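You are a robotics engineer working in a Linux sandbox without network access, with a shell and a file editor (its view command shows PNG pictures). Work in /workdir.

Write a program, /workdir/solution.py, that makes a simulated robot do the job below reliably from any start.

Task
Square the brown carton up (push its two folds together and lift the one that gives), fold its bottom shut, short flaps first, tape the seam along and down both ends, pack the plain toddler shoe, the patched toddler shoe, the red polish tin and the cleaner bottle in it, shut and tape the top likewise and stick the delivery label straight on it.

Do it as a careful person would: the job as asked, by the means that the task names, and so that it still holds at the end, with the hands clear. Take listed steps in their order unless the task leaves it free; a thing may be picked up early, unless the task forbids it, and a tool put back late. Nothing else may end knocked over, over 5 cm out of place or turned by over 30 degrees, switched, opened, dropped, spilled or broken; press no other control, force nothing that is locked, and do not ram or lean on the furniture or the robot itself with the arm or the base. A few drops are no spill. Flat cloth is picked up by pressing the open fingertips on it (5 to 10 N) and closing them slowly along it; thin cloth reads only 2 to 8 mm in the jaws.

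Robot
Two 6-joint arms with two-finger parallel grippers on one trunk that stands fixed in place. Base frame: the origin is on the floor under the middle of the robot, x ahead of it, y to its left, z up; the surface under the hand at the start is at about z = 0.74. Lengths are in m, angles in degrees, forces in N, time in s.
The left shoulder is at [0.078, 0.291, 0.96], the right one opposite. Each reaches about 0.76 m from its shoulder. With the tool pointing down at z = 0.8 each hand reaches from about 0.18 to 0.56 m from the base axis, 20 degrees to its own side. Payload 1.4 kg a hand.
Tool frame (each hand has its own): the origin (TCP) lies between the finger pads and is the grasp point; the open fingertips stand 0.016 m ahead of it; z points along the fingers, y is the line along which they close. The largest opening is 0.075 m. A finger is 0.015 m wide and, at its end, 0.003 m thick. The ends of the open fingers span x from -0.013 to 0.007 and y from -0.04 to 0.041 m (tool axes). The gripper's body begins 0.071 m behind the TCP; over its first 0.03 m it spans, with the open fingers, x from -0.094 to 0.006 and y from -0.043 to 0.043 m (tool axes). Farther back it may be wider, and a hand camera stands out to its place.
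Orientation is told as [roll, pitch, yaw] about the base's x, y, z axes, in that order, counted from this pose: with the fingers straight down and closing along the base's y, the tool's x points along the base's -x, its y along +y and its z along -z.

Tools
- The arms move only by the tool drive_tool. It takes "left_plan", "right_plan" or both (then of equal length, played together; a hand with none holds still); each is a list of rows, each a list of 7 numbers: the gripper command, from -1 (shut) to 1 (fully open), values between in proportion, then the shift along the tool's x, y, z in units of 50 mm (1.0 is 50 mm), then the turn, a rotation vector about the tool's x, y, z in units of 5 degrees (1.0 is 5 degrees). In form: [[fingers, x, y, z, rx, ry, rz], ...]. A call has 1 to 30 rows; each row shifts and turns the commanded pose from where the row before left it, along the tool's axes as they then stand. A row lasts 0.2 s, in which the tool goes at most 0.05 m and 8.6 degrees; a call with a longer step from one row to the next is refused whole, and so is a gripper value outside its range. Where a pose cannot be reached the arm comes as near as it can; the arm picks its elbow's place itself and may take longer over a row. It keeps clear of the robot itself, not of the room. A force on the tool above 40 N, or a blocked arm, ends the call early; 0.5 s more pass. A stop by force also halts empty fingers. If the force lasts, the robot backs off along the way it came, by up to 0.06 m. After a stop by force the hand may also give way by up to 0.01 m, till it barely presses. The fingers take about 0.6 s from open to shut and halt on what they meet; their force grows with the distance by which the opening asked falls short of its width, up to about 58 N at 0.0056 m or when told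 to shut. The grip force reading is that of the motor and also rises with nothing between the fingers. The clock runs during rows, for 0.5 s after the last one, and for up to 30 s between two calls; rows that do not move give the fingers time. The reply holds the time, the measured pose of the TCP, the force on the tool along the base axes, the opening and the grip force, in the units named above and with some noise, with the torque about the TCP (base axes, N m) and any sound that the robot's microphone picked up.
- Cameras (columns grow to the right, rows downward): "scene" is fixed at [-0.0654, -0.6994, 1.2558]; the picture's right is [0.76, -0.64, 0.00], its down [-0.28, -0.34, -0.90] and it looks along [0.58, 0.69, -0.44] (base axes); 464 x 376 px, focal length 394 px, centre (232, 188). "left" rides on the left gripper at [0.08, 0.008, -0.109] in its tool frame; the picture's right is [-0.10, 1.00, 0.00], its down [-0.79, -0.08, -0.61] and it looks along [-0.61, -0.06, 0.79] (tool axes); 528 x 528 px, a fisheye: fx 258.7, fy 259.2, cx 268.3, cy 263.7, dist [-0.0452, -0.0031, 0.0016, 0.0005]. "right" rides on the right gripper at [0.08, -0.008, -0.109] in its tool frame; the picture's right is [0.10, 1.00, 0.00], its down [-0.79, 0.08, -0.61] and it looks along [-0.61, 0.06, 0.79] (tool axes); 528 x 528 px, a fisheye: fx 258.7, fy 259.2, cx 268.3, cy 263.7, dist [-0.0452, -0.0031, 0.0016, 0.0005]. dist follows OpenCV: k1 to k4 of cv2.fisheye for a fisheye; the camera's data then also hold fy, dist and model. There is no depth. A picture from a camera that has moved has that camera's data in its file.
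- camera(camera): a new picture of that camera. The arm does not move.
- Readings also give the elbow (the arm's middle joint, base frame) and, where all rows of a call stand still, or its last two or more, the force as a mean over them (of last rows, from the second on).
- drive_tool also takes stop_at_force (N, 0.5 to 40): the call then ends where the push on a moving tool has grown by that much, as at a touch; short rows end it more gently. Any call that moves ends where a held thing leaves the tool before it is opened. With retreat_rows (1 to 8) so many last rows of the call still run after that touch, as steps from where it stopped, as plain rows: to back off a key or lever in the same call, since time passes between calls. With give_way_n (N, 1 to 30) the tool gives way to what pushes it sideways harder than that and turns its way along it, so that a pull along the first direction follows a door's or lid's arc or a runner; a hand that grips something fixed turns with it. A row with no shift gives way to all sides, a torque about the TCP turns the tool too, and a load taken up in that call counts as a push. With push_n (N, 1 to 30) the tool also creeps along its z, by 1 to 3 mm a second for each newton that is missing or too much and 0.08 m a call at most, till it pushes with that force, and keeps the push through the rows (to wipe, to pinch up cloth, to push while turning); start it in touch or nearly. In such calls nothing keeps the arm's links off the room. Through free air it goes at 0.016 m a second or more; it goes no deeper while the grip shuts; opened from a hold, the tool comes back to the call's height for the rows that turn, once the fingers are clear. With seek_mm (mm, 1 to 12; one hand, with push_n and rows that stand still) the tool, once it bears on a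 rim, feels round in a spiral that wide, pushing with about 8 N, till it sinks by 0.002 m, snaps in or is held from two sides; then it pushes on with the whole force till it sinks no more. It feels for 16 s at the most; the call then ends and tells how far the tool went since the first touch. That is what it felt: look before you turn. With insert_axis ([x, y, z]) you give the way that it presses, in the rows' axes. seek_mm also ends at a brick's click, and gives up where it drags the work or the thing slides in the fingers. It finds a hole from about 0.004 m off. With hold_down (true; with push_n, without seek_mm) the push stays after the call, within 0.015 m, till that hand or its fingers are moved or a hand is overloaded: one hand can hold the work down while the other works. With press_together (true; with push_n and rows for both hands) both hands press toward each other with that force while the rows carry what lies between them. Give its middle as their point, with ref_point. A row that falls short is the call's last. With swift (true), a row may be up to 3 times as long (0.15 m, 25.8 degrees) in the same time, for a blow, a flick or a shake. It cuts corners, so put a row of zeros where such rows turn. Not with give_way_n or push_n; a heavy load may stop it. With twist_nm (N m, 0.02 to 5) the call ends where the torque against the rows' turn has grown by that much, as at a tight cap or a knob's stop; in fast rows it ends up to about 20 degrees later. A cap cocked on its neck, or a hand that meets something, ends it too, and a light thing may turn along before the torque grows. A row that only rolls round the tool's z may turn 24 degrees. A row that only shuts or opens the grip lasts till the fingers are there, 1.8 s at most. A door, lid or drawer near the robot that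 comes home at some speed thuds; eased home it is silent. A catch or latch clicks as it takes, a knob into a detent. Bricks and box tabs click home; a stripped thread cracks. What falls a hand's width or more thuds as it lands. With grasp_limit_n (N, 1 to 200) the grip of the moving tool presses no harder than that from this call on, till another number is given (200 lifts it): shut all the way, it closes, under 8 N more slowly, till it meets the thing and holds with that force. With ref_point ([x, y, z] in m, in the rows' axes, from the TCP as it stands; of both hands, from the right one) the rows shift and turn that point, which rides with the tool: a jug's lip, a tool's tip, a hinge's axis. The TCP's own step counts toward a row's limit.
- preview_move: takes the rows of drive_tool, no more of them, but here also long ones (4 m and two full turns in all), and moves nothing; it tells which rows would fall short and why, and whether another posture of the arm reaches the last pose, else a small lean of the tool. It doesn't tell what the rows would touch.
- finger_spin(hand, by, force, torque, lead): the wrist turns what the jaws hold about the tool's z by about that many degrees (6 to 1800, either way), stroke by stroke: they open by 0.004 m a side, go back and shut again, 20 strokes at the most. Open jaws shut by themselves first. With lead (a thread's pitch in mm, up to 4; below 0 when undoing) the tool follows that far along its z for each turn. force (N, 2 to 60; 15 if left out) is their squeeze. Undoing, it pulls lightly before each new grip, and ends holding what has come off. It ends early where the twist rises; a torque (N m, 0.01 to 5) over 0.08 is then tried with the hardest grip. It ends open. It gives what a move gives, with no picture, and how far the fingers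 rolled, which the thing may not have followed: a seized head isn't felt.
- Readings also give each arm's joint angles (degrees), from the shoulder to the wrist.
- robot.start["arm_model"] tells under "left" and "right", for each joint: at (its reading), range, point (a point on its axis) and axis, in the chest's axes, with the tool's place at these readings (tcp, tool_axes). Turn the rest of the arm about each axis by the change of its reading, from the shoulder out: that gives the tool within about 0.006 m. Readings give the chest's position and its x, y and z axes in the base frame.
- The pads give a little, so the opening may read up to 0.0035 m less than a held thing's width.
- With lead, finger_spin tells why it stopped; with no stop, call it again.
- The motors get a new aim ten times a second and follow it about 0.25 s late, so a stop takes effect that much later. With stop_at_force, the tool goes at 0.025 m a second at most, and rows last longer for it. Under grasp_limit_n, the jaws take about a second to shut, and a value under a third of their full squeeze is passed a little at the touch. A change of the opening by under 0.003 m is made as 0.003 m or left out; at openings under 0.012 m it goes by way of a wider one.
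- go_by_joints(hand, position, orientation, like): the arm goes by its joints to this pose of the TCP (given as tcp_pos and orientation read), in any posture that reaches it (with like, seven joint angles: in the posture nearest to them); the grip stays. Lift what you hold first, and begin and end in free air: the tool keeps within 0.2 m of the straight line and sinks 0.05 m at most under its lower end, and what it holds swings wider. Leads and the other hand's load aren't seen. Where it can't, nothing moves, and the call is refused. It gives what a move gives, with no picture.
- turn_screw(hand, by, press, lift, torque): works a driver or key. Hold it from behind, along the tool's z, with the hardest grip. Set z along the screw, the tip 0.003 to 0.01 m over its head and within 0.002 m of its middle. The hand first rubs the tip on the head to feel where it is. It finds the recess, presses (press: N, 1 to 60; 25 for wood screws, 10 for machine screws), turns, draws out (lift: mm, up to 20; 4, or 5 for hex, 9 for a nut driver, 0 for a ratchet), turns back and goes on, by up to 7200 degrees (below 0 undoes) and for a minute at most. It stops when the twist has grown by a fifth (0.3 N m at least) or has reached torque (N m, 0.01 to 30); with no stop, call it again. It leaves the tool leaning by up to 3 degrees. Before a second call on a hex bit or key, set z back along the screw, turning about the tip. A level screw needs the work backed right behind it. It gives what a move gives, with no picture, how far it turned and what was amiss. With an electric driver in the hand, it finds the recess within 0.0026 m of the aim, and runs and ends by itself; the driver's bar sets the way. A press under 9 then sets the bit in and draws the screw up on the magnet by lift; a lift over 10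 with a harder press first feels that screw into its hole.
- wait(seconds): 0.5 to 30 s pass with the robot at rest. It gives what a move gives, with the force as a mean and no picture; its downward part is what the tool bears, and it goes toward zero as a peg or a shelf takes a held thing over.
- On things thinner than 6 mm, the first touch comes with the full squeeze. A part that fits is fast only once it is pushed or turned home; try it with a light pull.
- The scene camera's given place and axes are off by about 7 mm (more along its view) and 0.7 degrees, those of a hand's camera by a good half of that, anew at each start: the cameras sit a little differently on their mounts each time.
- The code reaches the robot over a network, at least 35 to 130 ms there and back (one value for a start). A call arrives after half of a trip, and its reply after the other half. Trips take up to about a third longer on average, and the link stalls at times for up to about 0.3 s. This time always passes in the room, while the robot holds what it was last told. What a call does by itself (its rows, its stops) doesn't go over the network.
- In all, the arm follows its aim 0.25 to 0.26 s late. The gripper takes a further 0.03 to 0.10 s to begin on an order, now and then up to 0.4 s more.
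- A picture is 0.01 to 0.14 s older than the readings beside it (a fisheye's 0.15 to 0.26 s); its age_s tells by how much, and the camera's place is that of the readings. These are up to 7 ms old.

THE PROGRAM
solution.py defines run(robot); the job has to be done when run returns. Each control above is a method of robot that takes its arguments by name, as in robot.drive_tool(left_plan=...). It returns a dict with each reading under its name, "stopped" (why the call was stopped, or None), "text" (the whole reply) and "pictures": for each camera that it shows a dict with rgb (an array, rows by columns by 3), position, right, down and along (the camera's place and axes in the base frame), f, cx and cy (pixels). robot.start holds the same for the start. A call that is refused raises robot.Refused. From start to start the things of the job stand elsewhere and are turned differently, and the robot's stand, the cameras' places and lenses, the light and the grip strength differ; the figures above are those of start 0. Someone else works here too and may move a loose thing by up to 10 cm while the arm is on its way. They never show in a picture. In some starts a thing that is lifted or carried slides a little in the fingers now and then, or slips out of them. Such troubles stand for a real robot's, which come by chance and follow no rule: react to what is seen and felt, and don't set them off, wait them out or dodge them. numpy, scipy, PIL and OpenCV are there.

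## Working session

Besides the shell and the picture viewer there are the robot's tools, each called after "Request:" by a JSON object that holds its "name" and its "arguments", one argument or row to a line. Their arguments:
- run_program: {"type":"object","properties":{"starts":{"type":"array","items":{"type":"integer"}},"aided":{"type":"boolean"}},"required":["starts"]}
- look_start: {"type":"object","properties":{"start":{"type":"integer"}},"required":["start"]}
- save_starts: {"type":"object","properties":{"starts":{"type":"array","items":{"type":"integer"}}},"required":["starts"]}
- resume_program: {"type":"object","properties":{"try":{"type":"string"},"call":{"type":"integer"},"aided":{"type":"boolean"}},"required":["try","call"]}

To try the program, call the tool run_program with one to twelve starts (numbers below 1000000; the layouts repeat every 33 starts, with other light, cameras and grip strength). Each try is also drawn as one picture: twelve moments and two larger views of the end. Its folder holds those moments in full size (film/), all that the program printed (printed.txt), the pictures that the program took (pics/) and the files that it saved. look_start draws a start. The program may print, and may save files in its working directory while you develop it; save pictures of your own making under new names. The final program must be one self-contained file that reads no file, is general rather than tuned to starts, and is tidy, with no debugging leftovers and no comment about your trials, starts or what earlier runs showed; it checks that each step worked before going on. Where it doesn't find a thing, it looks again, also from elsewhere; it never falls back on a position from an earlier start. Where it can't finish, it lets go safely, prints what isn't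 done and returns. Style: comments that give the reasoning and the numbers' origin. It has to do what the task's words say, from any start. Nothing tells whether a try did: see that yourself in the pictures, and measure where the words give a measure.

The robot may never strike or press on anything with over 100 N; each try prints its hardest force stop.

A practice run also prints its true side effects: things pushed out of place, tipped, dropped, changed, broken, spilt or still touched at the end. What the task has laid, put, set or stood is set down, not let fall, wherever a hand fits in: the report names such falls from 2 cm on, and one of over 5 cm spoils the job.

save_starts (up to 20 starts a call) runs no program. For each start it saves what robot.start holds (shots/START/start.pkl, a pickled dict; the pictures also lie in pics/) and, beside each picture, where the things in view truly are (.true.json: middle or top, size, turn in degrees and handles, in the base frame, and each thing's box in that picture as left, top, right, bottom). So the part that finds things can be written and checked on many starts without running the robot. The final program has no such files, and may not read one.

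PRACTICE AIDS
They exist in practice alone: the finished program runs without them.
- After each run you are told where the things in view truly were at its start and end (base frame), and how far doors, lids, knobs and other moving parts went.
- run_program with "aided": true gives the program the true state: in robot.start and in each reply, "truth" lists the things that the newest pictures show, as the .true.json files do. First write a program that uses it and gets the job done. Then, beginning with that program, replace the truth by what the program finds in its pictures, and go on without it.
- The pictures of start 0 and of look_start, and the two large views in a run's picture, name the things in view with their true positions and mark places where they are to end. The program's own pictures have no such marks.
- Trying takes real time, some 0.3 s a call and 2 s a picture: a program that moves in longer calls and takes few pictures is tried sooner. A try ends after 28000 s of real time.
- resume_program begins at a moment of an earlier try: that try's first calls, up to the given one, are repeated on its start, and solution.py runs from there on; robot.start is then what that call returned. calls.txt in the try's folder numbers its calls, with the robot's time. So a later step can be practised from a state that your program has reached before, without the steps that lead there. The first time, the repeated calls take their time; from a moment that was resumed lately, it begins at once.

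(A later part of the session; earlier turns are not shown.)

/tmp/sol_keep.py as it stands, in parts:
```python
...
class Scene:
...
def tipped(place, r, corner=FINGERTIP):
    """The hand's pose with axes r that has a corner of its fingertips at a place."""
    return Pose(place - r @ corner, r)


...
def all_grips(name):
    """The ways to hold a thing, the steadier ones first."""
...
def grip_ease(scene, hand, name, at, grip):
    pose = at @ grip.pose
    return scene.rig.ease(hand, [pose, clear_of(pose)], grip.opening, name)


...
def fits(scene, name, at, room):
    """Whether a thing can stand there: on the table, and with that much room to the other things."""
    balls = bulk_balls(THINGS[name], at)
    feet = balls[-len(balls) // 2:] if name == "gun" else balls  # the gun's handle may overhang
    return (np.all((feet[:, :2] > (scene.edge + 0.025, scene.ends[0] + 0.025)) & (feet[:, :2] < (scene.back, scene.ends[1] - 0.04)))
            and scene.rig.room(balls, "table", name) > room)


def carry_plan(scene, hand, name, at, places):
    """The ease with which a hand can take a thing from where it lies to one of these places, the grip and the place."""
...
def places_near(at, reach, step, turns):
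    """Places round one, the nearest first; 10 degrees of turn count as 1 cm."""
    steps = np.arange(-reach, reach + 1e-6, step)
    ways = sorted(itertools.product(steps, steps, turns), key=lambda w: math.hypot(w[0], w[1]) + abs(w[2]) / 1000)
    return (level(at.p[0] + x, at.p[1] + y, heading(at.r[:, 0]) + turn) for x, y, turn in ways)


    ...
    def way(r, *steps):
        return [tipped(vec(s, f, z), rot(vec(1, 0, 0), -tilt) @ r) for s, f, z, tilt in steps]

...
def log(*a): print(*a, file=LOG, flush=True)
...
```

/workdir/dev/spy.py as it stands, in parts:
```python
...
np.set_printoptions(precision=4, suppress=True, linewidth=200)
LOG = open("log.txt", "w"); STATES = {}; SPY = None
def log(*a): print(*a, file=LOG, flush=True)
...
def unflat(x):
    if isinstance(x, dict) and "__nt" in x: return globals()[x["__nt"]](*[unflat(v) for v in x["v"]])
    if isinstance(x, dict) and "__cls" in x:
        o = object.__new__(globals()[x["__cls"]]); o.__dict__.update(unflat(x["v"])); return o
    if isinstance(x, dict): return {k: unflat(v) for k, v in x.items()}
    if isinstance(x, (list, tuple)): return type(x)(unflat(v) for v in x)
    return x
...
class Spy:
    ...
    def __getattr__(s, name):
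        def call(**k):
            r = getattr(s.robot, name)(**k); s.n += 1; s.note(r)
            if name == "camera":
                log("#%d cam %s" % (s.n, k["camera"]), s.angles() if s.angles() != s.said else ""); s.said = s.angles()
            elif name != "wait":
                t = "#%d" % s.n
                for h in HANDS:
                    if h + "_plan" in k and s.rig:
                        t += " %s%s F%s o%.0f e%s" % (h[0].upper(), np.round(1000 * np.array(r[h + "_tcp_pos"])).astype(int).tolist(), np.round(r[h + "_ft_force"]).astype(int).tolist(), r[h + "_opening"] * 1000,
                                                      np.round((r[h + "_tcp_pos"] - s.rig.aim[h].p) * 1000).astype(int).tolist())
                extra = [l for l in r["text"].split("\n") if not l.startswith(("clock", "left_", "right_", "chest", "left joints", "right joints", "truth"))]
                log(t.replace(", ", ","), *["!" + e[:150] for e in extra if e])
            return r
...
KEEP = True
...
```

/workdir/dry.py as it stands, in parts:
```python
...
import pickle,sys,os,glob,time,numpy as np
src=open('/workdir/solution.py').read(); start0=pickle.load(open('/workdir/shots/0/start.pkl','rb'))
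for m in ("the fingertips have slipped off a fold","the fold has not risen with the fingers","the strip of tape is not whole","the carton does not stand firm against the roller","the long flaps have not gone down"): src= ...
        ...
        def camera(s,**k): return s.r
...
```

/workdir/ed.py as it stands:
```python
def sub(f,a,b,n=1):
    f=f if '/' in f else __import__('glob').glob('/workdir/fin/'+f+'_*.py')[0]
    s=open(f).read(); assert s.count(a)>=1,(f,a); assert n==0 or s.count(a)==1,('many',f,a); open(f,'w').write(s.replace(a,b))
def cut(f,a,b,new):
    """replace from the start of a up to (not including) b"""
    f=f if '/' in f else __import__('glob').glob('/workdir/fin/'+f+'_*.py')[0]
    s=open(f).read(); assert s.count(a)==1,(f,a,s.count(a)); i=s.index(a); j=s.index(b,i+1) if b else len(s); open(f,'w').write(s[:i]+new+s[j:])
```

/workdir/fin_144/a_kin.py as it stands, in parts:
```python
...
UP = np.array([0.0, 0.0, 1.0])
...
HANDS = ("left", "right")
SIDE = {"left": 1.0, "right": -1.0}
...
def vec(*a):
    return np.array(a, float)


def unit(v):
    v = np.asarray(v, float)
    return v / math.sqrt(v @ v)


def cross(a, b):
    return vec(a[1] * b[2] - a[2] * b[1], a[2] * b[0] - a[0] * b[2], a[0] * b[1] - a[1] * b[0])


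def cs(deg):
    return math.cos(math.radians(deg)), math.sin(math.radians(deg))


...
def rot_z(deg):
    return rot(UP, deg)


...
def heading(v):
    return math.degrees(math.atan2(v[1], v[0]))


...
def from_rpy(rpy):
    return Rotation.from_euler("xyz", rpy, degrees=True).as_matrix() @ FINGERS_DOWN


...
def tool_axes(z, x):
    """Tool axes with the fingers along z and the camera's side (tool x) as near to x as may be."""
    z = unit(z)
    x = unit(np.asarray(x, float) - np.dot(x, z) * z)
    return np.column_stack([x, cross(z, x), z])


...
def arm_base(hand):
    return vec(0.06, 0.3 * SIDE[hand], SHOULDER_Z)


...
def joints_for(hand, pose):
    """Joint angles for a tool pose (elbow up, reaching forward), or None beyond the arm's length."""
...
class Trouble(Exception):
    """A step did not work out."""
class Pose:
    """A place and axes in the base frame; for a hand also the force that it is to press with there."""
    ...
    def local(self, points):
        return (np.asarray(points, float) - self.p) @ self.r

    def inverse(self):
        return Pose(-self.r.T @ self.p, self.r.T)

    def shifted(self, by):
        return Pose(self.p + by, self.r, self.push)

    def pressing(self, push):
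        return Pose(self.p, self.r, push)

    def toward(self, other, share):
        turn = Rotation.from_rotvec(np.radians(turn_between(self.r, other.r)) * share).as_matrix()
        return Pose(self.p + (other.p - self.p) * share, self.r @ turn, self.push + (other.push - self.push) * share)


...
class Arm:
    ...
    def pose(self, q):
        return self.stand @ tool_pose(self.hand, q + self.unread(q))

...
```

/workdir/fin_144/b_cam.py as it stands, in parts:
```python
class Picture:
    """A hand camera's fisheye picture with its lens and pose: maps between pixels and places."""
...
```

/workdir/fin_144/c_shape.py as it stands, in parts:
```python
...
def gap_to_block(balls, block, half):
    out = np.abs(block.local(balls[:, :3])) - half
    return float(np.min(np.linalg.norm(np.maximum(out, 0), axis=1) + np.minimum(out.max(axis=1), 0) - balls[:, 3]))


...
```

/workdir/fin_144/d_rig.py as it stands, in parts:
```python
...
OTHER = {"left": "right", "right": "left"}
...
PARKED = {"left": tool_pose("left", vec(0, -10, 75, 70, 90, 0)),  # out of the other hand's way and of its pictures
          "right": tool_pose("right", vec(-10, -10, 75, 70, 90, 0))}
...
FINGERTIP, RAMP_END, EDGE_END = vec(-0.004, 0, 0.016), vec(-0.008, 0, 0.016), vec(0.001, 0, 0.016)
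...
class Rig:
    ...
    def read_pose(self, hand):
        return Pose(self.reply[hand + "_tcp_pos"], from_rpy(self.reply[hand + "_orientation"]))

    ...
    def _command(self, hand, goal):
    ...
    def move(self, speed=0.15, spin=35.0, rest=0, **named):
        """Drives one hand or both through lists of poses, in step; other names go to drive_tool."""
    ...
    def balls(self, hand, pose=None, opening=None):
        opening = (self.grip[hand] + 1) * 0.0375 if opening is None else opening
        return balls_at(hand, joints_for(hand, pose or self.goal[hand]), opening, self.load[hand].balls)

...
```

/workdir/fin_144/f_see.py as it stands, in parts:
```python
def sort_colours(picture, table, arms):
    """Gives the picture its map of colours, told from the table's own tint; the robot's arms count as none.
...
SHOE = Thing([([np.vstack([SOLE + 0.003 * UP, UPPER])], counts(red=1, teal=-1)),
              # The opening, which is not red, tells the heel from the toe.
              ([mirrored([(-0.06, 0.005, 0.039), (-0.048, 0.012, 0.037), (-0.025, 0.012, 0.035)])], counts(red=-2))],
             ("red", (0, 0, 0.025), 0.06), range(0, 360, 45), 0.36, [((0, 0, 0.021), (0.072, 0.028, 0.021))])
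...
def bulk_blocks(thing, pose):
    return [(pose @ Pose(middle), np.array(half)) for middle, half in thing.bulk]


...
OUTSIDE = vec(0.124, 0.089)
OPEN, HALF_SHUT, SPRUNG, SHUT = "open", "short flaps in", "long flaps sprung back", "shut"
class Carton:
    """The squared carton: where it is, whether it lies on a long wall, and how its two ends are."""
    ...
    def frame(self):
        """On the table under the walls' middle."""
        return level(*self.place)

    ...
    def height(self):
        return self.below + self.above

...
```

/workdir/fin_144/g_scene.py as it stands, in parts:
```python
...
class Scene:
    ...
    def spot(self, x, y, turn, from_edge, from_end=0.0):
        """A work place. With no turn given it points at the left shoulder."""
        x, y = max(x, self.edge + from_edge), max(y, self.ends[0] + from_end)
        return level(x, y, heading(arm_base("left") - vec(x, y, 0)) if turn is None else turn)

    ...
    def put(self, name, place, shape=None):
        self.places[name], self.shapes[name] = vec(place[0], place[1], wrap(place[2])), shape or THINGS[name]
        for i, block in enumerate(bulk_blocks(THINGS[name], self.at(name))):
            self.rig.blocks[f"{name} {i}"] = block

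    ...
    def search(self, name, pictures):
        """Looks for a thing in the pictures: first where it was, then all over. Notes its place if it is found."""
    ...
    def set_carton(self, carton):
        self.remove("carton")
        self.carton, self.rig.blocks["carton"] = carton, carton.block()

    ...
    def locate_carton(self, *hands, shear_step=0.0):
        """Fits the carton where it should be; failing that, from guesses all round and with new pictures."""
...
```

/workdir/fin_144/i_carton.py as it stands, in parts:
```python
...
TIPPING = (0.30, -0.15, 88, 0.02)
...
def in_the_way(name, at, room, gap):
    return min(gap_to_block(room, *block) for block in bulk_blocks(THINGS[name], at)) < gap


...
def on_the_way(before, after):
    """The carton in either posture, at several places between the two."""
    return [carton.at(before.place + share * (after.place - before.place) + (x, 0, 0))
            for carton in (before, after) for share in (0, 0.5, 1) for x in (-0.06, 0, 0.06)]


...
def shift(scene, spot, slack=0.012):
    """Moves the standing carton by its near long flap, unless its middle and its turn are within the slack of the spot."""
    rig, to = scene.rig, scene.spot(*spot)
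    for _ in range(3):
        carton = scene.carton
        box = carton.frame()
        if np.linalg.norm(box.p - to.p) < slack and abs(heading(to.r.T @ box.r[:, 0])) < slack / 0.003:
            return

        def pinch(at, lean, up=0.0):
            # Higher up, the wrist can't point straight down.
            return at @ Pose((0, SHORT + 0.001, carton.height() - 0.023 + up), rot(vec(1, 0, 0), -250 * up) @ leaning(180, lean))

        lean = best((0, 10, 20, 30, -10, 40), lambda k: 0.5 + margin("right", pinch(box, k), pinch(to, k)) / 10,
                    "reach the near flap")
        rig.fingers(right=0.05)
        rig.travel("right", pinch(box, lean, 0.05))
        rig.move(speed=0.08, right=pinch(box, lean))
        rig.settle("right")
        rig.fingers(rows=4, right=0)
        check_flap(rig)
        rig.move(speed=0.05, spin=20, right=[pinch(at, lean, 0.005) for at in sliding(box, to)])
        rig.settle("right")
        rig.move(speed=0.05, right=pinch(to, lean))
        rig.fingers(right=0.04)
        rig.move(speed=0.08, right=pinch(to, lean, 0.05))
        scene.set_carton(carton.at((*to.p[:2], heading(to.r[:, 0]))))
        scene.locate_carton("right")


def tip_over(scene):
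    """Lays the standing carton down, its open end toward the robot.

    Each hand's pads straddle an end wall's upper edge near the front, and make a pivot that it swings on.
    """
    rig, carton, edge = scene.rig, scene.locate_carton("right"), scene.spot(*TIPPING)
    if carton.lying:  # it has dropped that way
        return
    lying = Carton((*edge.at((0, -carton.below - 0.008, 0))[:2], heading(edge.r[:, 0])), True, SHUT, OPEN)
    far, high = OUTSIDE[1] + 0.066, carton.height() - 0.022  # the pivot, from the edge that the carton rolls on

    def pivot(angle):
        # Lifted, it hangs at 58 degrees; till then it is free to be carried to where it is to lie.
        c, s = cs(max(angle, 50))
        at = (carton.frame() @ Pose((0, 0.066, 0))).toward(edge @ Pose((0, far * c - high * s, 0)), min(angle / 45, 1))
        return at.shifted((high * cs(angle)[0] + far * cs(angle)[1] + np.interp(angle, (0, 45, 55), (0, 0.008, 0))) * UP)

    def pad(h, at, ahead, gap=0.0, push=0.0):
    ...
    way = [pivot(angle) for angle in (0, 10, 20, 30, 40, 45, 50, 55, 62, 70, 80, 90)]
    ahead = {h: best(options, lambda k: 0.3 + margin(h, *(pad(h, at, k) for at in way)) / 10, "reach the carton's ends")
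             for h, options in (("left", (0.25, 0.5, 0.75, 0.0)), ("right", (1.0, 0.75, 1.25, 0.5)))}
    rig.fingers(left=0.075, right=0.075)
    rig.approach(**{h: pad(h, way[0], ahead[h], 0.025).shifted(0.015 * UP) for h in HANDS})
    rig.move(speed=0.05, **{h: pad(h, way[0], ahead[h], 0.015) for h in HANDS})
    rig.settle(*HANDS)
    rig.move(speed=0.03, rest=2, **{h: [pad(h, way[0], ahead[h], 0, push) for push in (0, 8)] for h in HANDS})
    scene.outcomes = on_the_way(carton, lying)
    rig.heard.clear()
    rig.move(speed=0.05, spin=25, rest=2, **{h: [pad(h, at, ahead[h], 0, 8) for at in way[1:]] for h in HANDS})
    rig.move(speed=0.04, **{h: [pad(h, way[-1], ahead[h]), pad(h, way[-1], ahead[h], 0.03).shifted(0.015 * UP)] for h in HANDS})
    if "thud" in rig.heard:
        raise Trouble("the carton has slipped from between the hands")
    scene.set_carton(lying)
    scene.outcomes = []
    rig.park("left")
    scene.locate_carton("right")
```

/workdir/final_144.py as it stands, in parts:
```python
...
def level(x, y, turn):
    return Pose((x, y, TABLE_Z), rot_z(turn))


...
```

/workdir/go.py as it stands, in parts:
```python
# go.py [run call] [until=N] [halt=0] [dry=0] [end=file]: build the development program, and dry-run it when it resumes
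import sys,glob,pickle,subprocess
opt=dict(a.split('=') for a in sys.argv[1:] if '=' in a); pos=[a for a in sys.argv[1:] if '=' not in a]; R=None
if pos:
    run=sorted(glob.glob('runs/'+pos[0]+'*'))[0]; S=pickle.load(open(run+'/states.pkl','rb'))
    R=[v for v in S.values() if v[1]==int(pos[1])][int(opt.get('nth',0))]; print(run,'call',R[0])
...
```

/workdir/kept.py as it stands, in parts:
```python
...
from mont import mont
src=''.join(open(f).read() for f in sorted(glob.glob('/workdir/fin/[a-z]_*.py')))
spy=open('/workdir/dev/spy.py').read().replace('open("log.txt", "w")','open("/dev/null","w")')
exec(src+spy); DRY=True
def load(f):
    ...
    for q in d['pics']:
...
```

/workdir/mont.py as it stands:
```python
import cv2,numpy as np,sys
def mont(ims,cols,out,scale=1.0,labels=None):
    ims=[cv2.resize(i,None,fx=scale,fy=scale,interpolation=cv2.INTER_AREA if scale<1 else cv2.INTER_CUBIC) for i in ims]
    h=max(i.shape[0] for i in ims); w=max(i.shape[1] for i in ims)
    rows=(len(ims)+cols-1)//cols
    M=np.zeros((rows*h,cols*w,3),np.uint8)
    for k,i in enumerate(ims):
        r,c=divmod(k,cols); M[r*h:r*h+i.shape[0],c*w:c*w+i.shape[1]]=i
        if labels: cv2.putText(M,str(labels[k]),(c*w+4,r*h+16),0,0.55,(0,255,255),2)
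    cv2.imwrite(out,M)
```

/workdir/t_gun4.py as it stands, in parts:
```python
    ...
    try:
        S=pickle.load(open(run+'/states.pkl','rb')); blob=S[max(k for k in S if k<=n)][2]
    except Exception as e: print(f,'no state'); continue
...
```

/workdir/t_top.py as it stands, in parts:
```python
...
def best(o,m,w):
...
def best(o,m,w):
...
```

```bash
cd /workdir; cat > dev/s327.py <<'EOF'
def dev_start(scene):
    rig = scene.rig; STATES[0] = (0, 12, b"")
    carton = scene.carton.at((0.473, -0.116, 134)); edge = scene.spot(*TIPPING)
    far, high = OUTSIDE[1] + 0.066, carton.height() - 0.022
    def pivot(angle):
        c, s = cs(max(angle, 50))
        at = (carton.frame() @ Pose((0, 0.066, 0))).toward(edge @ Pose((0, far * c - high * s, 0)), min(angle / 45, 1))
        return at.shifted((high * cs(angle)[0] + far * cs(angle)[1] + np.interp(angle, (0, 45, 55), (0, 0.008, 0))) * UP)
    def pad(h, at, ahead, gap=0.0, push=0.0):
        inward = -SIDE[h] * at.r[:, 0]
        along = inward * (0.85 if h == "left" else 0.75) - UP - at.r[:, 1] * ahead
        r = rot_z(-0.35 * (heading(at.r[:, 0]) - 90)) @ tool_axes(along, at.r[:, 1])
        corner = max((vec(x, -0.0375 * np.sign(r[:, 1] @ inward), 0.016) for x in (-0.008, 0.001)), key=lambda c: r @ c @ inward)
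        return tipped(at.p - inward * (OUTSIDE[0] + gap), r, corner).pressing(push * inward)
    ahead = {"left": 0.5, "right": 1.0}
    rig.grip = {h: 1.0 for h in HANDS}; rig.trim = {h: np.zeros(6) for h in HANDS}
    for h in HANDS:
        rig.goal[h] = pad(h, pivot(0), ahead[h], 0, 8); rig.aim[h] = rig._command(h, rig.goal[h])
    def show(a):
        SPY.camera(camera="scene"); T = SPY.now; t = T.get("brown carton")
        if not t or "front bottom flap" not in T: print(a, t and t["centre"]); return
        c = np.array(t["centre"]); up = unit(np.array(T["front bottom flap"]["pivot"]) - c); s = -np.array(T["front bottom flap"]["axis"]) if 0 else np.array(T["front bottom flap"]["axis"])
        s = unit(s * np.sign(s[1])); f = cross(up, s); F = Pose(c + vec(0.005, 0.0025, 0) - 0.085 * f + 0.0555 * up, np.array([s, f, up]).T)
        out = []
        for h in HANDS:
            P = rig.pose(h); inward = -SIDE[h] * s; y = -0.0375 * np.sign(P.r[:, 1] @ inward)
            out.append("%s ramp%s edge%s z%s x%s" % (h[0], *[np.round(1000 * F.local(P.at((x, y, 0.016)))).astype(int).tolist() for x in (-0.008, 0.001)], np.round(F.r.T @ P.r[:, 2], 2).tolist(), np.round(F.r.T @ P.r[:, 0], 2).tolist()))
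        print(a, t["yaw"], t.get("tilt"), *out)
    show(0)
    for a in (3, 6, 10, 13, 16, 18, 20, 21, 22, 23, 24, 25):
        rig.move(speed=0.05, spin=25, **{h: pad(h, pivot(a), ahead[h], 0, 8) for h in HANDS}); show(a)
    for c in ("left", "right"): SPY.camera(camera=c)
    return 99
EOF
python3 go.py 145_start327 12 dry=0 end=dev/s327.py
```

```text
runs/145_start327 call 303
```

Request:
{"name": "resume_program", "arguments": {
  "try": "144_start327",
  "call": 326,
  "aided": true
}}

```text
start 327: the program ran to its end; ended at 638 s after 27 calls; force stops 0; side effects: none; picture: runs/149_start327/film.png
truly, at the start (base frame, m): brown carton middle [0.49, -0.038, 0.742], turned -74.0 degrees; plain toddler shoe middle [0.471, 0.313, 0.761], turned -102.0 degrees; brown carton inside top [0.442, -0.052, 0.828], turned -74.0 degrees; patched toddler shoe middle [0.467, 0.16, 0.761], turned -98.0 degrees; red polish tin middle [0.675, 0.086, 0.752], turned -117.0 degrees; cleaner bottle middle [0.561, 0.399, 0.784], turned -156.0 degrees; delivery label middle [0.614, 0.29, 0.815], turned -85.0 degrees; brown carton left bottom flap middle [0.389, -0.03, 0.749], turned to 0.0 degrees (shut 90.0, open 0.0); brown carton front bottom flap middle [0.395, -0.065, 0.742], turned to 0.0 degrees (shut 90.0, open 0.0); brown carton left wall middle [0.48, -0.004, 0.749], turned to 2.0 degrees (shut 90.0, open 0.0); brown carton back bottom flap middle [0.442, -0.228, 0.752], turned to 0.0 degrees (shut 90.0, open 0.0); brown carton right bottom flap middle [0.455, -0.261, 0.745], turned to -0.0 degrees (shut 90.0, open 0.0); brown carton back wall middle [0.537, -0.201, 0.752], turned to 178.0 degrees (shut 90.0, open 0.0); label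 feeder middle [0.64, 0.292, 0.777], turned -85.0 degrees; brown carton left top flap middle [0.571, 0.022, 0.749], turned to 0.0 degrees (shut 90.0, open 0.0); brown carton front top flap middle [0.585, -0.01, 0.742], turned to 0.0 degrees (shut 90.0, open 0.0)
truly, at the end (base frame, m): brown carton middle [0.344, -0.135, 0.918], turned -89.0 degrees; plain toddler shoe middle [0.471, 0.313, 0.761], turned -102.0 degrees; brown carton inside top [0.441, -0.134, 0.945], turned -89.0 degrees; patched toddler shoe middle [0.467, 0.16, 0.761], turned -98.0 degrees; red polish tin middle [0.675, 0.086, 0.752], turned -117.0 degrees; cleaner bottle middle [0.561, 0.399, 0.784], turned -156.0 degrees; delivery label middle [0.614, 0.29, 0.815], turned -85.0 degrees; brown carton right bottom flap middle [0.44, -0.209, 0.947], turned to 90.2 degrees (shut 90.0, open 0.0); brown carton front bottom flap middle [0.4, -0.134, 0.961], turned to 90.2 degrees (shut 90.0, open 0.0); brown carton right wall middle [0.43, -0.252, 0.897], turned to 92.1 degrees (shut 90.0, open 0.0); brown carton back bottom flap middle [0.484, -0.127, 0.94], turned to 90.3 degrees (shut 90.0, open 0.0); brown carton left wall middle [0.427, -0.009, 0.897], turned to 92.1 degrees (shut 90.0, open 0.0); brown carton back wall middle [0.513, -0.126, 0.876], turned to 87.9 degrees (shut 90.0, open 0.0); brown carton right top flap middle [0.407, -0.253, 0.805], turned to 0.0 degrees (shut 90.0, open 0.0); brown carton front top flap middle [0.321, -0.135, 0.822], turned to 0.9 degrees (shut 90.0, open 0.0); brown carton left top flap middle [0.404, -0.009, 0.805], turned to -0.0 degrees (shut 90.0, open 0.0)
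truly, parts that move: brown carton left bottom flap turns from 90 (shut) to 0 (open) degrees: 0 at the start, 0 to 92.5 on the way, 92.3 at the end; brown carton front bottom flap turns from 90 (shut) to 0 (open) degrees: 0 at the start, 0 to 90.2 on the way, 90.2 at the end; brown carton left wall turns from 90 (shut) to 0 (open) degrees: 2 at the start, 2 to 92.1 on the way, 92.1 at the end; brown carton back bottom flap turns from 90 (shut) to 0 (open) degrees: 0 at the start, 0 to 90.3 on the way, 90.3 at the end; brown carton right bottom flap turns from 90 (shut) to 0 (open) degrees: -0 at the start, -0 to 90.4 on the way, 90.2 at the end; brown carton back wall turns from 90 (shut) to 0 (open) degrees: 178 at the start, 87.9 to 178 on the way, 87.9 at the end; brown carton left top flap turns from 90 (shut) to 0 (open) degrees: 0 at the start, 0 to 0 on the way, -0 at the end; brown carton front top flap turns from 90 (shut) to 0 (open) degrees: 0 at the start, 0 to 0.9 on the way, 0.9 at the end
0 -46.0 90 l ramp[121, 68, -20] edge[121, 76, -22] z[-0.69, -0.18, -0.7] x[0.01, 0.96, -0.27] r ramp[-126, 55, -17] edge[-121, 61, -21] z[0.3, -0.72, -0.62] x[0.55, 0.66, -0.51]
3 -49.0 93 l ramp[121, 68, -19] edge[121, 77, -21] z[-0.68, -0.24, -0.69] x[-0.01, 0.95, -0.31] r ramp[-126, 55, -16] edge[-121, 61, -21] z[0.31, -0.75, -0.59] x[0.53, 0.65, -0.54]
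6 -54.0 96 l ramp[121, 68, -18] edge[121, 76, -21] z[-0.67, -0.32, -0.68] x[-0.06, 0.92, -0.38] r ramp[-125, 56, -16] edge[-121, 62, -22] z[0.35, -0.77, -0.54] x[0.49, 0.64, -0.59]
10 -59.0 101 l ramp[122, 70, -18] edge[121, 78, -22] z[-0.66, -0.39, -0.64] x[-0.09, 0.89, -0.44] r ramp[-125, 56, -14] edge[-121, 62, -19] z[0.37, -0.79, -0.49] x[0.47, 0.62, -0.63]
13 -63.0 104 l ramp[122, 71, -17] edge[121, 79, -22] z[-0.65, -0.44, -0.62] x[-0.11, 0.86, -0.49] r ramp[-125, 56, -13] edge[-120, 61, -19] z[0.39, -0.8, -0.45] x[0.45, 0.59, -0.67]
16 -66.0 107 l ramp[122, 72, -16] edge[121, 79, -21] z[-0.65, -0.49, -0.58] x[-0.13, 0.82, -0.55] r ramp[-125, 57, -13] edge[-121, 62, -20] z[0.41, -0.82, -0.4] x[0.44, 0.56, -0.7]
18 -68.0 110 l ramp[122, 72, -16] edge[121, 80, -22] z[-0.64, -0.54, -0.55] x[-0.15, 0.79, -0.59] r ramp[-125, 57, -12] edge[-121, 62, -19] z[0.42, -0.83, -0.36] x[0.43, 0.53, -0.74]
20 -70.0 111 l ramp[123, 72, -15] edge[121, 79, -21] z[-0.64, -0.55, -0.54] x[-0.17, 0.78, -0.6] r ramp[-125, 58, -12] edge[-121, 63, -18] z[0.42, -0.84, -0.35] x[0.42, 0.52, -0.75]
21 -71.0 114 l ramp[122, 72, -17] edge[121, 79, -23] z[-0.64, -0.58, -0.51] x[-0.17, 0.75, -0.63] r ramp[-125, 58, -12] edge[-121, 62, -19] z[0.43, -0.84, -0.32] x[0.41, 0.5, -0.77]
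22 -73.0 115 l ramp[122, 72, -16] edge[120, 79, -22] z[-0.63, -0.6, -0.49] x[-0.18, 0.73, -0.66] r ramp[-125, 58, -10] edge[-121, 63, -17] z[0.43, -0.85, -0.3] x[0.4, 0.48, -0.78]
23 -87.0 121 l ramp[84, 115, -32] edge[80, 120, -38] z[-0.58, -0.75, -0.31] x[-0.41, 0.6, -0.69] r ramp[-126, 59, -13] edge[-124, 64, -21] z[0.62, -0.73, -0.27] x[0.22, 0.5, -0.83]
24 -89.0 121 l ramp[75, 114, -27] edge[71, 120, -33] z[-0.58, -0.76, -0.29] x[-0.43, 0.59, -0.68] r ramp[-125, 61, -12] edge[-123, 65, -20] z[0.65, -0.71, -0.28] x[0.22, 0.53, -0.82]
25 -89.0 118 l ramp[74, 105, -14] edge[70, 110, -20] z[-0.59, -0.74, -0.32] x[-0.43, 0.63, -0.65] r ramp[-125, 51, -1] edge[-123, 57, -8] z[0.65, -0.68, -0.32] x[0.22, 0.58, -0.79]
```

```bash
cd /workdir; cp final_144.py solution.py; cat runs/149_start327/printed.txt | sed 's/, /,/g' | cut -c1-250
```

```text
0 -46.0 90 l ramp[121,68,-20] edge[121,76,-22] z[-0.69,-0.18,-0.7] x[0.01,0.96,-0.27] r ramp[-126,55,-17] edge[-121,61,-21] z[0.3,-0.72,-0.62] x[0.55,0.66,-0.51]
3 -49.0 93 l ramp[121,68,-19] edge[121,77,-21] z[-0.68,-0.24,-0.69] x[-0.01,0.95,-0.31] r ramp[-126,55,-16] edge[-121,61,-21] z[0.31,-0.75,-0.59] x[0.53,0.65,-0.54]
6 -54.0 96 l ramp[121,68,-18] edge[121,76,-21] z[-0.67,-0.32,-0.68] x[-0.06,0.92,-0.38] r ramp[-125,56,-16] edge[-121,62,-22] z[0.35,-0.77,-0.54] x[0.49,0.64,-0.59]
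10 -59.0 101 l ramp[122,70,-18] edge[121,78,-22] z[-0.66,-0.39,-0.64] x[-0.09,0.89,-0.44] r ramp[-125,56,-14] edge[-121,62,-19] z[0.37,-0.79,-0.49] x[0.47,0.62,-0.63]
13 -63.0 104 l ramp[122,71,-17] edge[121,79,-22] z[-0.65,-0.44,-0.62] x[-0.11,0.86,-0.49] r ramp[-125,56,-13] edge[-120,61,-19] z[0.39,-0.8,-0.45] x[0.45,0.59,-0.67]
16 -66.0 107 l ramp[122,72,-16] edge[121,79,-21] z[-0.65,-0.49,-0.58] x[-0.13,0.82,-0.55] r ramp[-125,57,-13] edge[-121,62,-20] z[0.41,-0.82,-0.4] x[0.44,0.56,-0.7]
18 -68.0 110 l ramp[122,72,-16] edge[121,80,-22] z[-0.64,-0.54,-0.55] x[-0.15,0.79,-0.59] r ramp[-125,57,-12] edge[-121,62,-19] z[0.42,-0.83,-0.36] x[0.43,0.53,-0.74]
20 -70.0 111 l ramp[123,72,-15] edge[121,79,-21] z[-0.64,-0.55,-0.54] x[-0.17,0.78,-0.6] r ramp[-125,58,-12] edge[-121,63,-18] z[0.42,-0.84,-0.35] x[0.42,0.52,-0.75]
21 -71.0 114 l ramp[122,72,-17] edge[121,79,-23] z[-0.64,-0.58,-0.51] x[-0.17,0.75,-0.63] r ramp[-125,58,-12] edge[-121,62,-19] z[0.43,-0.84,-0.32] x[0.41,0.5,-0.77]
22 -73.0 115 l ramp[122,72,-16] edge[120,79,-22] z[-0.63,-0.6,-0.49] x[-0.18,0.73,-0.66] r ramp[-125,58,-10] edge[-121,63,-17] z[0.43,-0.85,-0.3] x[0.4,0.48,-0.78]
23 -87.0 121 l ramp[84,115,-32] edge[80,120,-38] z[-0.58,-0.75,-0.31] x[-0.41,0.6,-0.69] r ramp[-126,59,-13] edge[-124,64,-21] z[0.62,-0.73,-0.27] x[0.22,0.5,-0.83]
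24 -89.0 121 l ramp[75,114,-27] edge[71,120,-33] z[-0.58,-0.76,-0.29] x[-0.43,0.59,-0.68] r ramp[-125,61,-12] edge[-123,65,-20] z[0.65,-0.71,-0.28] x[0.22,0.53,-0.82]
25 -89.0 118 l ramp[74,105,-14] edge[70,110,-20] z[-0.59,-0.74,-0.32] x[-0.43,0.63,-0.65] r ramp[-125,51,-1] edge[-123,57,-8] z[0.65,-0.68,-0.32] x[0.22,0.58,-0.79]
```

```bash
cd /workdir; cat > /tmp/c.py <<'EOF'
import sys; ns={}; exec(open('/workdir/final_144.py').read(),ns); globals().update(ns)
for h,aheads in (("left",(0,0.25,0.5,0.75)),("right",(0.5,0.75,1.0,1.25))):
  for ahead in aheads:
    out=[]
    for hd in (140,130,120,110,100,88):
        at=level(0,0,hd); inward=-SIDE[h]*at.r[:,0]
        along = inward * (0.85 if h == "left" else 0.75) - UP - at.r[:, 1] * ahead
        r = rot_z(-0.35 * (heading(at.r[:, 0]) - 90)) @ tool_axes(along, at.r[:, 1])
        d=r@vec(-0.009,0,0); out.append("%d: ramp leads %.1f f%.1f"%(hd,1000*d@inward,1000*d@at.r[:,1]))
    print(h,ahead,out)
EOF
python3 /tmp/c.py; cat runs/144_start330/printed.txt | cut -c1-150; wc -l runs/144_start330/calls.txt; awk '{printf "%s:%s ", $1, substr($4,1,3)}' runs/144_start330/calls.txt | cut -c1-1500; ls runs/144_start330/pics | grep png | tr '\n' ' '
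```

```text
left 0 ['140: ramp leads 2.7 f-8.6', '130: ramp leads 2.2 f-8.7', '120: ramp leads 1.6 f-8.8', '110: ramp leads 1.1 f-8.9', '100: ramp leads 0.5 f-9.0', '88: ramp leads -0.1 f-9.0']
left 0.25 ['140: ramp leads 1.6 f-8.8', '130: ramp leads 1.1 f-8.8', '120: ramp leads 0.5 f-8.9', '110: ramp leads -0.0 f-8.9', '100: ramp leads -0.5 f-8.9', '88: ramp leads -1.2 f-8.8']
left 0.5 ['140: ramp leads 0.5 f-8.6', '130: ramp leads 0.0 f-8.7', '120: ramp leads -0.5 f-8.6', '110: ramp leads -1.0 f-8.6', '100: ramp leads -1.6 f-8.5', '88: ramp leads -2.2 f-8.4']
left 0.75 ['140: ramp leads -0.4 f-8.3', '130: ramp leads -0.9 f-8.3', '120: ramp leads -1.4 f-8.2', '110: ramp leads -1.9 f-8.1', '100: ramp leads -2.4 f-8.0', '88: ramp leads -3.0 f-7.8']
right 0.5 ['140: ramp leads -4.4 f-7.4', '130: ramp leads -4.0 f-7.6', '120: ramp leads -3.5 f-7.9', '110: ramp leads -3.0 f-8.0', '100: ramp leads -2.5 f-8.2', '88: ramp leads -1.9 f-8.4']
right 0.75 ['140: ramp leads -5.0 f-6.5', '130: ramp leads -4.6 f-6.8', '120: ramp leads -4.1 f-7.1', '110: ramp leads -3.7 f-7.3', '100: ramp leads -3.2 f-7.5', '88: ramp leads -2.7 f-7.8']
right 1.0 ['140: ramp leads -5.3 f-5.7', '130: ramp leads -5.0 f-6.0', '120: ramp leads -4.6 f-6.3', '110: ramp leads -4.2 f-6.6', '100: ramp leads -3.8 f-6.8', '88: ramp leads -3.3 f-7.1']
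right 1.25 ['140: ramp leads -5.6 f-4.9', '130: ramp leads -5.2 f-5.3', '120: ramp leads -4.9 f-5.6', '110: ramp leads -4.6 f-5.9', '100: ramp leads -4.2 f-6.1', '88: ramp leads -3.7 f-6.4']
Trying to put the goods aside: a move was stopped: stopped in row 5 (left hand): the held thing left the tool; the commanded pose is now the measured 
Trying to put the goods aside: no way is found to reach the patched shoe
Trying to put the goods aside: no way is found to reach the patched shoe
Trying to put the goods aside: no way is found to reach the patched shoe
Trying to put the goods aside: no way is found to reach the patched shoe
Trying to put the goods aside: no way is found to reach the patched shoe
Not done: put the goods aside; slide the flat carton into reach; square the carton up; stand it bottom up; fold the short bottom flaps; bring it betwe
135 runs/144_start330/calls.txt
1:wai 2:cam 3:wai 4:cam 5:dri 6:dri 7:dri 8:wai 9:cam 10:dri 11:wai 12:cam 13:dri 14:wai 15:cam 16:dri 17:wai 18:cam 19:dri 20:wai 21:cam 22:dri 23:wai 24:cam 25:dri 26:wai 27:cam 28:dri 29:wai 30:cam 31:dri 32:wai 33:cam 34:dri 35:dri 36:wai 37:cam 38:dri 39:wai 40:cam 41:dri 42:wai 43:cam 44:dri 45:wai 46:cam 47:dri 48:wai 49:cam 50:dri 51:wai 52:cam 53:dri 54:wai 55:cam 56:dri 57:wai 58:cam 59:dri 60:dri 61:wai 62:cam 63:dri 64:dri 65:dri 66:wai 67:cam 68:dri 69:dri 70:dri 71:dri 72:dri 73:dri 74:dri 75:dri 76:dri 77:dri 78:dri 79:wai 80:cam 81:dri 82:dri 83:dri 84:wai 85:cam 86:dri 87:dri 88:dri 89:dri 90:dri 91:dri 92:dri 93:dri 94:go_ 95:dri 96:dri 97:wai 98:cam 99:dri 100:wai 101:cam 102:dri 103:dri 104:dri 105:dri 106:dri 107:dri 108:dri 109:dri 110:dri 111:dri 112:dri 113:dri 114:go_ 115:dri 116:wai 117:cam 118:dri 119:dri 120:dri 121:wai 122:cam 123:dri 124:dri 125:dri 126:dri 127:dri 128:dri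 129:dri 130:dri 131:dri 132:dri 133:wai 134:cam 135:dri 
000_left.png 000_right.png 000_scene.png 002_left.png 004_right.png 010_left.png 014_left.png 017_left.png 021_left.png 025_left.png 029_left.png 032_left.png 036_left.png 040_left.png 045_right.png 049_right.png 052_right.png 056_right.png 060_right.png 064_right.png 067_right.png 071_right.png 076_right.png 082_right.png 098_left.png 103_left.png 119_left.png 122_left.png 141_right.png 146_right.png 160_right.png 
```

```bash
cd /workdir; sed -n '/^== 1 /,/^== 3 /p' runs/145_start330/log.txt | grep -v '^#' | cut -c1-160; grep -v '^#' runs/145_start323/log.txt | head -14 | cut -c1-160; cat fin/b_cam.py; cat off.py | head -30; cat show.py
```

```text
== 1 put the tape gun aside  call 59 t78 cpu23
   best reach the left fold 0 1
   best reach the left fold 0 1
   search gun 0.376 -0.577 9 off -4 -3 -1 q0.71 
   best carry the gun  1
   search gun 0.372 -0.578 11 off -8 -4 1 q1.00 
== 2 put the goods aside  call 76 t124 cpu24
   search patched shoe 0.379 0.070 -2 off -6 -4 -1 q0.55 
   best carry the patched shoe  1
   search patched shoe 0.380 0.073 -1 off -5 -1 0 q0.52 
== 3 slide the flat carton into reach  call 95 t157 cpu25
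== 0 look round  call 0 t0 cpu1
calibrate 1230 [201 121 207 198 211  36 163 230 174 141 177  48  56  76  74  73 146  93  35] miss 0.4 play 0.62 errors 0.7
   search gun 0.525 -0.484 -15 q0.80 
   search carton 0.416 -0.161 -4 off -65 1 92 q0.95 
   card 0.805 -0.3 0.11
   search label 0.602 0.282 -15 off -1 -1 -0 q0.89 
   search plain shoe 0.451 0.262 202 off -2 -1 -0 q0.56 
   search patched shoe 0.447 0.148 346 off -1 1 1 q0.49 
   search tin 0.588 0.123 0 off -1 -1 0 q0.71 
   search bottle 0.706 0.145 0 off -1 -2 0 q0.63 
   clutter [0.49 0.02] [0.04 0.27]
   clutter [ 0.52 -0.72] [0.04 0.04]
   clutter [ 0.83 -0.73] [0.16 0.09]
   clutter [ 0.89 -0.56] [0.03 0.04]


class Picture:
    """A hand camera's fisheye picture with its lens and pose: maps between pixels and places."""

    def __init__(self, data):
        self.rgb = np.asarray(data["rgb"])
        u, _, vt = np.linalg.svd(np.column_stack([data["right"], data["down"], data["along"]]))
        self.pose = Pose(data["position"], u @ vt)
        self.f = vec(data["f"], data["fy"])
        self.c = vec(data["cx"], data["cy"]) - 0.5  # the pixels' middles lie on whole numbers here
        self.angles = np.linspace(0, 1.6, 400)
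        self.radii = self.angles * (1 + sum(k * self.angles ** (2 * i + 2) for i, k in enumerate(data["dist"])))

    def pixels(self, points):
        q = self.pose.local(points)
        out = np.maximum(np.hypot(q[..., :1], q[..., 1:2]), 1e-12)
        return q[..., :2] / out * np.interp(np.arctan2(out, q[..., 2:]), self.angles, self.radii) * self.f + self.c

    def rays(self, pixels):
        q = (np.asarray(pixels, float) - self.c) / self.f
        out = np.maximum(np.hypot(q[..., :1], q[..., 1:]), 1e-12)
        angle = np.interp(out, self.radii, self.angles)
        return np.concatenate([q / out * np.sin(angle), np.cos(angle)], axis=-1) @ self.pose.r.T

    def sample(self, image, points):
        """The values of an image of this picture's size where the points show in it."""
        at = self.pixels(points).astype(np.float32)
        return cv2.remap(image, at[..., 0], at[..., 1], cv2.INTER_LINEAR)
import pickle,glob,time,sys
for f in sorted(glob.glob('/workdir/fin/[a-g]_*.py')): exec(compile(open(f).read(),f,'exec'))
np.set_printoptions(precision=3,suppress=True,linewidth=200)
def log(*a): print(*a)
from mont import mont
def survey(s, run='068'):
    out,truth=pickle.load(open(f'runs/{run}_start{s}/survey.pkl','rb')); st=pickle.load(open(f'shots/{s}/start.pkl','rb'))
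    return out,truth,st
def calibrated(s):
    out,truth,st=survey(s); S,arms=pickle.load(open(f'v/cal{s}.pkl','rb'))
    D=[st['pictures'][h] for h in HANDS]+[o[1] for i,o in enumerate(out[:18]) if i not in (8,17)]
    shots=[]
    for (h,q,p,r),d in zip(S,D):
        P=Picture(d); P.pose=Pose(p,r); shots.append((h,q,P))
    return shots,arms,None,truth
def prepared(s):
    shots,off,m,T=calibrated(s)
    for h in HANDS:
        t=table_tint([p for hh,q,p in shots if hh==h])
        for hh,q,p in shots:
            if hh==h: sort_colours(p,t,hand_balls(h,off[h].pose(q),.075))
    return shots,off,m,T
def overlay(p,parts,centre,radius,size=260):
    v=View(p,centre,radius,lambda x:1); im=cv2.remap(p.rgb,v.at[...,0],v.at[...,1],cv2.INTER_CUBIC)[:,:,::-1].copy()
    k=size/im.shape[0]; im=cv2.resize(im,(size,size),interpolation=cv2.INTER_CUBIC)
    for (solids,_),col in zip(parts,[(0,255,255),(255,0,255),(255,255,0)]):
        for c in cv2.findContours(v.outline(solids),cv2.RETR_LIST,cv2.CHAIN_APPROX_NONE)[0]: cv2.polylines(im,[((c+.5)*k-.5).round().astype(np.int32)],True,col,1)
    return im
def truths(T):
    R={}
import sys,glob,os
from mont import *
# show.py run [pattern|indices...] 
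run=sorted(glob.glob('runs/*'+sys.argv[1]+'*'))[-1] if sys.argv[1]!='-' else max(glob.glob('runs/*'),key=os.path.getmtime)
fs=[f for f in sorted(glob.glob(run+'/pics/*.png')) if not os.path.basename(f).startswith('000')]
a=sys.argv[2:]
cols=int(a[0]) if a else 4; sc=float(a[1]) if len(a)>1 else 0.8
if len(a)>2:
    if a[2] in('scene','left','right'): fs=[f for f in fs if a[2] in f]; a=a[1:]
    if len(a)>2: fs=eval('fs['+a[2]+']') if ':' in a[2] else [fs[int(i)] for i in a[2].split(',')]
print(run,len(fs))
mont([cv2.imread(f) for f in fs],cols,'v/m1.png',sc,[os.path.basename(f)[:-4] for f in fs])
```

```bash
cd /workdir; python3 - <<'EOF'
from ed import *
sub('i','''    Each hand's pads straddle an end wall's upper edge near the front, and make a pivot that it swings on.
    """
    rig, carton, edge = scene.rig, scene.locate_carton("right"), scene.spot(*TIPPING)
    if carton.lying:  # it has dropped that way
        return
''','''    Each hand's pads straddle an end wall's upper edge near the front, and make a pivot that it swings on. They creep by
    some 4 mm meanwhile, so their front corners keep 22 mm from the wall's upper and front edges.
    """
    rig, carton, edge = scene.rig, scene.locate_carton("right"), scene.spot(*TIPPING)
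    if carton.lower == SHUT:  # it has dropped that way
        return
''')
sub('i','far, high = OUTSIDE[1] + 0.066, carton.height() - 0.022  #','far, high = OUTSIDE[1] + 0.063, carton.height() - 0.022  #')
sub('i','# Lifted, it hangs at 58 degrees;','# Lifted, it hangs at 57 degrees;')
sub('i','at = (carton.frame() @ Pose((0, 0.066, 0)))','at = (carton.frame() @ Pose((0, far - OUTSIDE[1], 0)))')
sub('i','''        corner = max((vec(x, -0.0375 * np.sign(r[:, 1] @ inward), 0.016) for x in (-0.008, 0.001)), key=lambda c: r @ c @ inward)
''','''        corner = EDGE_END - vec(0, 0.0375 * np.sign(r[:, 1] @ inward), 0)  # of the lower finger
''')
cut('i','''    scene.outcomes = on_the_way(carton, lying)
''','''    scene.set_carton(lying)
''','''    rolled_on = Carton(lying.place + (0.2, 0, 0), False, SHUT, OPEN)
    scene.outcomes = on_the_way(carton, lying) + on_the_way(lying, rolled_on)
    rig.move(speed=0.05, spin=25, rest=2, **{h: [pad(h, at, ahead[h], 0, 8) for at in way[1:]] for h in HANDS})
    # With nothing between them, the soft wrists bring the hands some 35 mm nearer.
    nearer = sum(SIDE[h] * way[-1].r[:, 0] @ (rig.goal[h].p - rig.pose(h).p) for h in HANDS)
    log("   nearer", round(nearer, 4))
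    rig.move(speed=0.04, **{h: [pad(h, way[-1], ahead[h]), pad(h, way[-1], ahead[h], 0.03).shifted(0.015 * UP)] for h in HANDS})
    if nearer > 0.022:
        raise Trouble("the carton has slipped from between the hands")
''')
sub('i','best((0, 10, 20, 30, -10, 40), lambda k: 0.5','best((0, 10, 20, 30, -10, 40, 50, 60), lambda k: 0.5')
EOF
grep -n "thud\|heard" fin/*.py; rm -f v/m1.png; python3 show.py 144_start330 2 1.0 left -2:
```

```text
fin/d_rig.py:65:        self.heard = []
fin/d_rig.py:151:            self.heard += re.findall(r"\b(rip|snap|thud)\b", self.reply["text"])
fin/j_seal.py:206:        log("   R", np.round(np.multiply(steps[-1][:2], 1000)).astype(int).tolist(), steps[-1][2:], "->", np.round(1000 * at).astype(int).tolist(), dict(collections.Counter(rig.heard)), true_gun(box) if steps[-1][3:] in ((7,), (1, 9), (1, 8), (-7,)) else "")
fin/j_seal.py:212:        return list(itertools.takewhile(lambda sound: sound != "snap", rig.heard)).count("rip")
fin/j_seal.py:222:    rig.heard.clear()
fin/j_seal.py:262:    log("   tape", near_leg, seam, dict(collections.Counter(rig.heard)), whole, true_box(box))
runs/144_start330 2
```

View /workdir/v/m1.png

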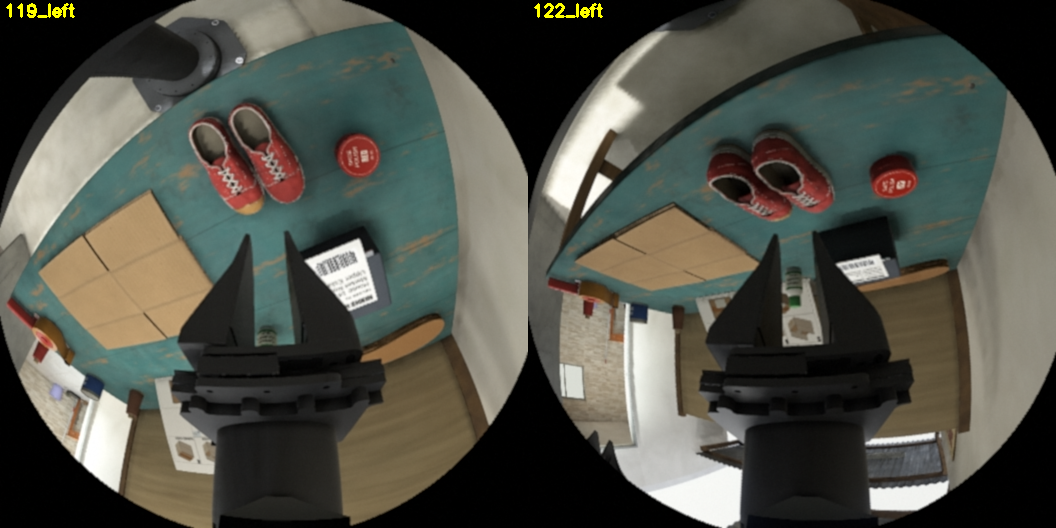

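```bash
cd /workdir; cat > reb.py <<'EOF'
# offline: a run's scene and pictures rebuilt with the code in fin/
import glob,json,os,sys,pickle,zlib,re
src=''.join(open(f).read() for f in sorted(glob.glob('/workdir/'+os.environ.get('FIN','fin')+'/[a-z]_*.py')))+open('/workdir/dev/spy.py').read().replace('open("log.txt", "w")','__import__("sys").stdout')
exec(compile(src,'fin','exec')); KEEP=False
class _S: now={}; truth={}
SPY=_S()
def state(run,step,nth=0):
    S=pickle.load(open(run+'/states.pkl','rb')); R=[v for v in S.values() if v[1]==step][nth]
    sc=unflat(pickle.loads(zlib.decompress(R[2]))); return sc
def raw(f):
    d=json.load(open(f[:-4]+'.json')); d['rgb']=cv2.imread(f)[:,:,::-1].copy(); return Picture(d)
def rebuilt(sc,run,f,other=None):
    h='left' if 'left' in os.path.basename(f) else 'right'; P=raw(f)
    st=pickle.load(open('/workdir/shots/0/start.pkl','rb'))
    mount0=Pose(st[h+'_tcp_pos'],from_rpy(st[h+'_orientation'])).inverse()@Picture(st['pictures'][h]).pose
    q=joints_for(h,P.pose@mount0.inverse()); A=sc.rig.arms[h]; pose=A.pose(q); P.pose=pose@A.mount
    o=OTHER[h]; balls=np.vstack([sc.rig.balls(h,pose,0.075),sc.rig.balls(o,other or PARKED[o],0.075)])
    sort_colours(P,sc.tint[h],balls); return P
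EOF
cat > t_330.py <<'EOF'
from reb import *
sc=state('runs/145_start330',2); print(sc.places)
P=[rebuilt(sc,'','runs/144_start330/pics/%s_left.png'%n) for n in (119,122)]
n='patched shoe'; sc.put(n,(0.38,0.1,0)); sc.dropped.add(n)
print(sc.search(n,P), sc.places[n], sc.shapes[n].lie.r[2])
at=sc.at(n)
for h in HANDS: print(h,[round(grip_ease(sc,h,n,at,g),2) for g in all_grips(n)])
turns=range(-90,91,30)
places=list(itertools.islice((to for to in places_near(level(*sc.places[n]), 0.4, 0.025, turns) if math.dist(to.p[:2], arm_base("left")[:2]) < 0.56 and fits(sc, n, to, 0.03) and not in_the_way(n, to, sc.room, 0.025)),40))
print(len(places),[(p.p[:2].round(2).tolist(),round(heading(p.r[:,0]))) for p in places[:40:4]], in_the_way(n,at,sc.room,0.012))
for h in HANDS: print(carry_plan(sc,h,n,at,places)[0])
EOF
python3 t_330.py
```

```text
{'gun': array([ 0.32, -0.7 , 15.  ]), 'carton': array([  0.4613,  -0.2244, -95.3125]), 'label': array([ 0.5596,  0.1812, -0.3125]), 'plain shoe': array([0.3811, 0.1638, 1.25  ]), 'patched shoe': array([ 0.3769,  0.071 , -1.5625]), 'tin': array([0.4266, 0.2647, 0.    ]), 'bottle': array([0.682 , 0.0014, 0.    ])}
   search patched shoe 0.369 0.110 0 q0.55 
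True [0.369 0.11  0.   ] [0. 0. 1.]
left [-0.82, 0.9, -1.58, -2.19, -0.82, 0.87, -1.8, -2.71, -0.83, 0.81, -2.05, -3.23, -0.84, 0.15, -2.34, -3.74]
right [-0.82, -7.5, -0.22, 0.03, -0.82, -0.21, -0.64, -7.5, -0.83, 0.81, -1.15, -7.5, -0.84, 0.15, -7.5, -7.5]
28 [([0.37, 0.36], 0), ([0.34, 0.34], 30), ([0.49, 0.36], 0), ([0.32, 0.31], 90), ([0.29, 0.31], -90), ([0.59, 0.34], 0), ([0.57, 0.34], 30)] False
0.8953163135845408
0.15025773880715546
```

```bash
cd /workdir; cat > t_330.py <<'EOF'
from reb import *
log=lambda *a: None
sc=state('runs/145_start330',2); print(sc.ends, sc.edge, sc.back, [k for k in sc.rig.blocks])
n='patched shoe'
for x,y,t in [(0.369,0.11,0),(0.372,0.107,0),(0.375,0.105,2),(0.369,0.104,-2),(0.365,0.1,0),(0.38,0.1,0),(0.369,0.11,180),(0.372,0.107,180),(0.369,0.095,0)]:
    sc.put(n,(x,y,t)); at=sc.at(n); turns=range(-90,91,30)
    places=list(itertools.islice((to for to in places_near(level(*sc.places[n]), 0.4, 0.025, turns) if math.dist(to.p[:2], arm_base("left")[:2]) < 0.56 and fits(sc, n, to, 0.03) and not in_the_way(n, to, sc.room, 0.025)),40))
    print((x,y,t),'gap',round(min(gap_to_block(sc.room,*b) for b in bulk_blocks(SHOE,at)),3),len(places),'take',round(max(grip_ease(sc,'left',n,at,g) for g in all_grips(n)),2),[round(carry_plan(sc,h,n,at,places)[0],2) for h in HANDS])
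EOF
python3 t_330.py
```

```text
[-0.825  0.42 ] 0.25000000000000017 0.7650000000000006 ['table', 'stand', 'trunk', 'left shoulder', 'right shoulder', 'wall', 'carton 0', 'instructions', 'label 0', 'plain shoe 0', 'patched shoe 0', 'tin 0', 'bottle 0', 'clutter 1', 'clutter 2', 'clutter 3', 'clutter 4', 'clutter 5', 'gun 0', 'gun 1', 'gun 2']
(0.369, 0.11, 0) gap 0.026 28 take 0.9 [0.9, 0.15]
(0.372, 0.107, 0) gap 0.023 30 take 1 [1, 0.35]
(0.375, 0.105, 2) gap 0.022 30 take 1 [1, 0.56]
(0.369, 0.104, -2) gap 0.018 32 take 1 [1, 0.15]
(0.365, 0.1, 0) gap 0.016 30 take 1 [1, 0.0]
(0.38, 0.1, 0) gap 0.016 28 take 1 [1, 0.79]
(0.369, 0.11, 180) gap 0.026 28 take 1 [1, 0.0]
(0.372, 0.107, 180) gap 0.023 30 take 1 [1, 0.0]
(0.369, 0.095, 0) gap 0.011 38 take 1 [1, 0.15]
```

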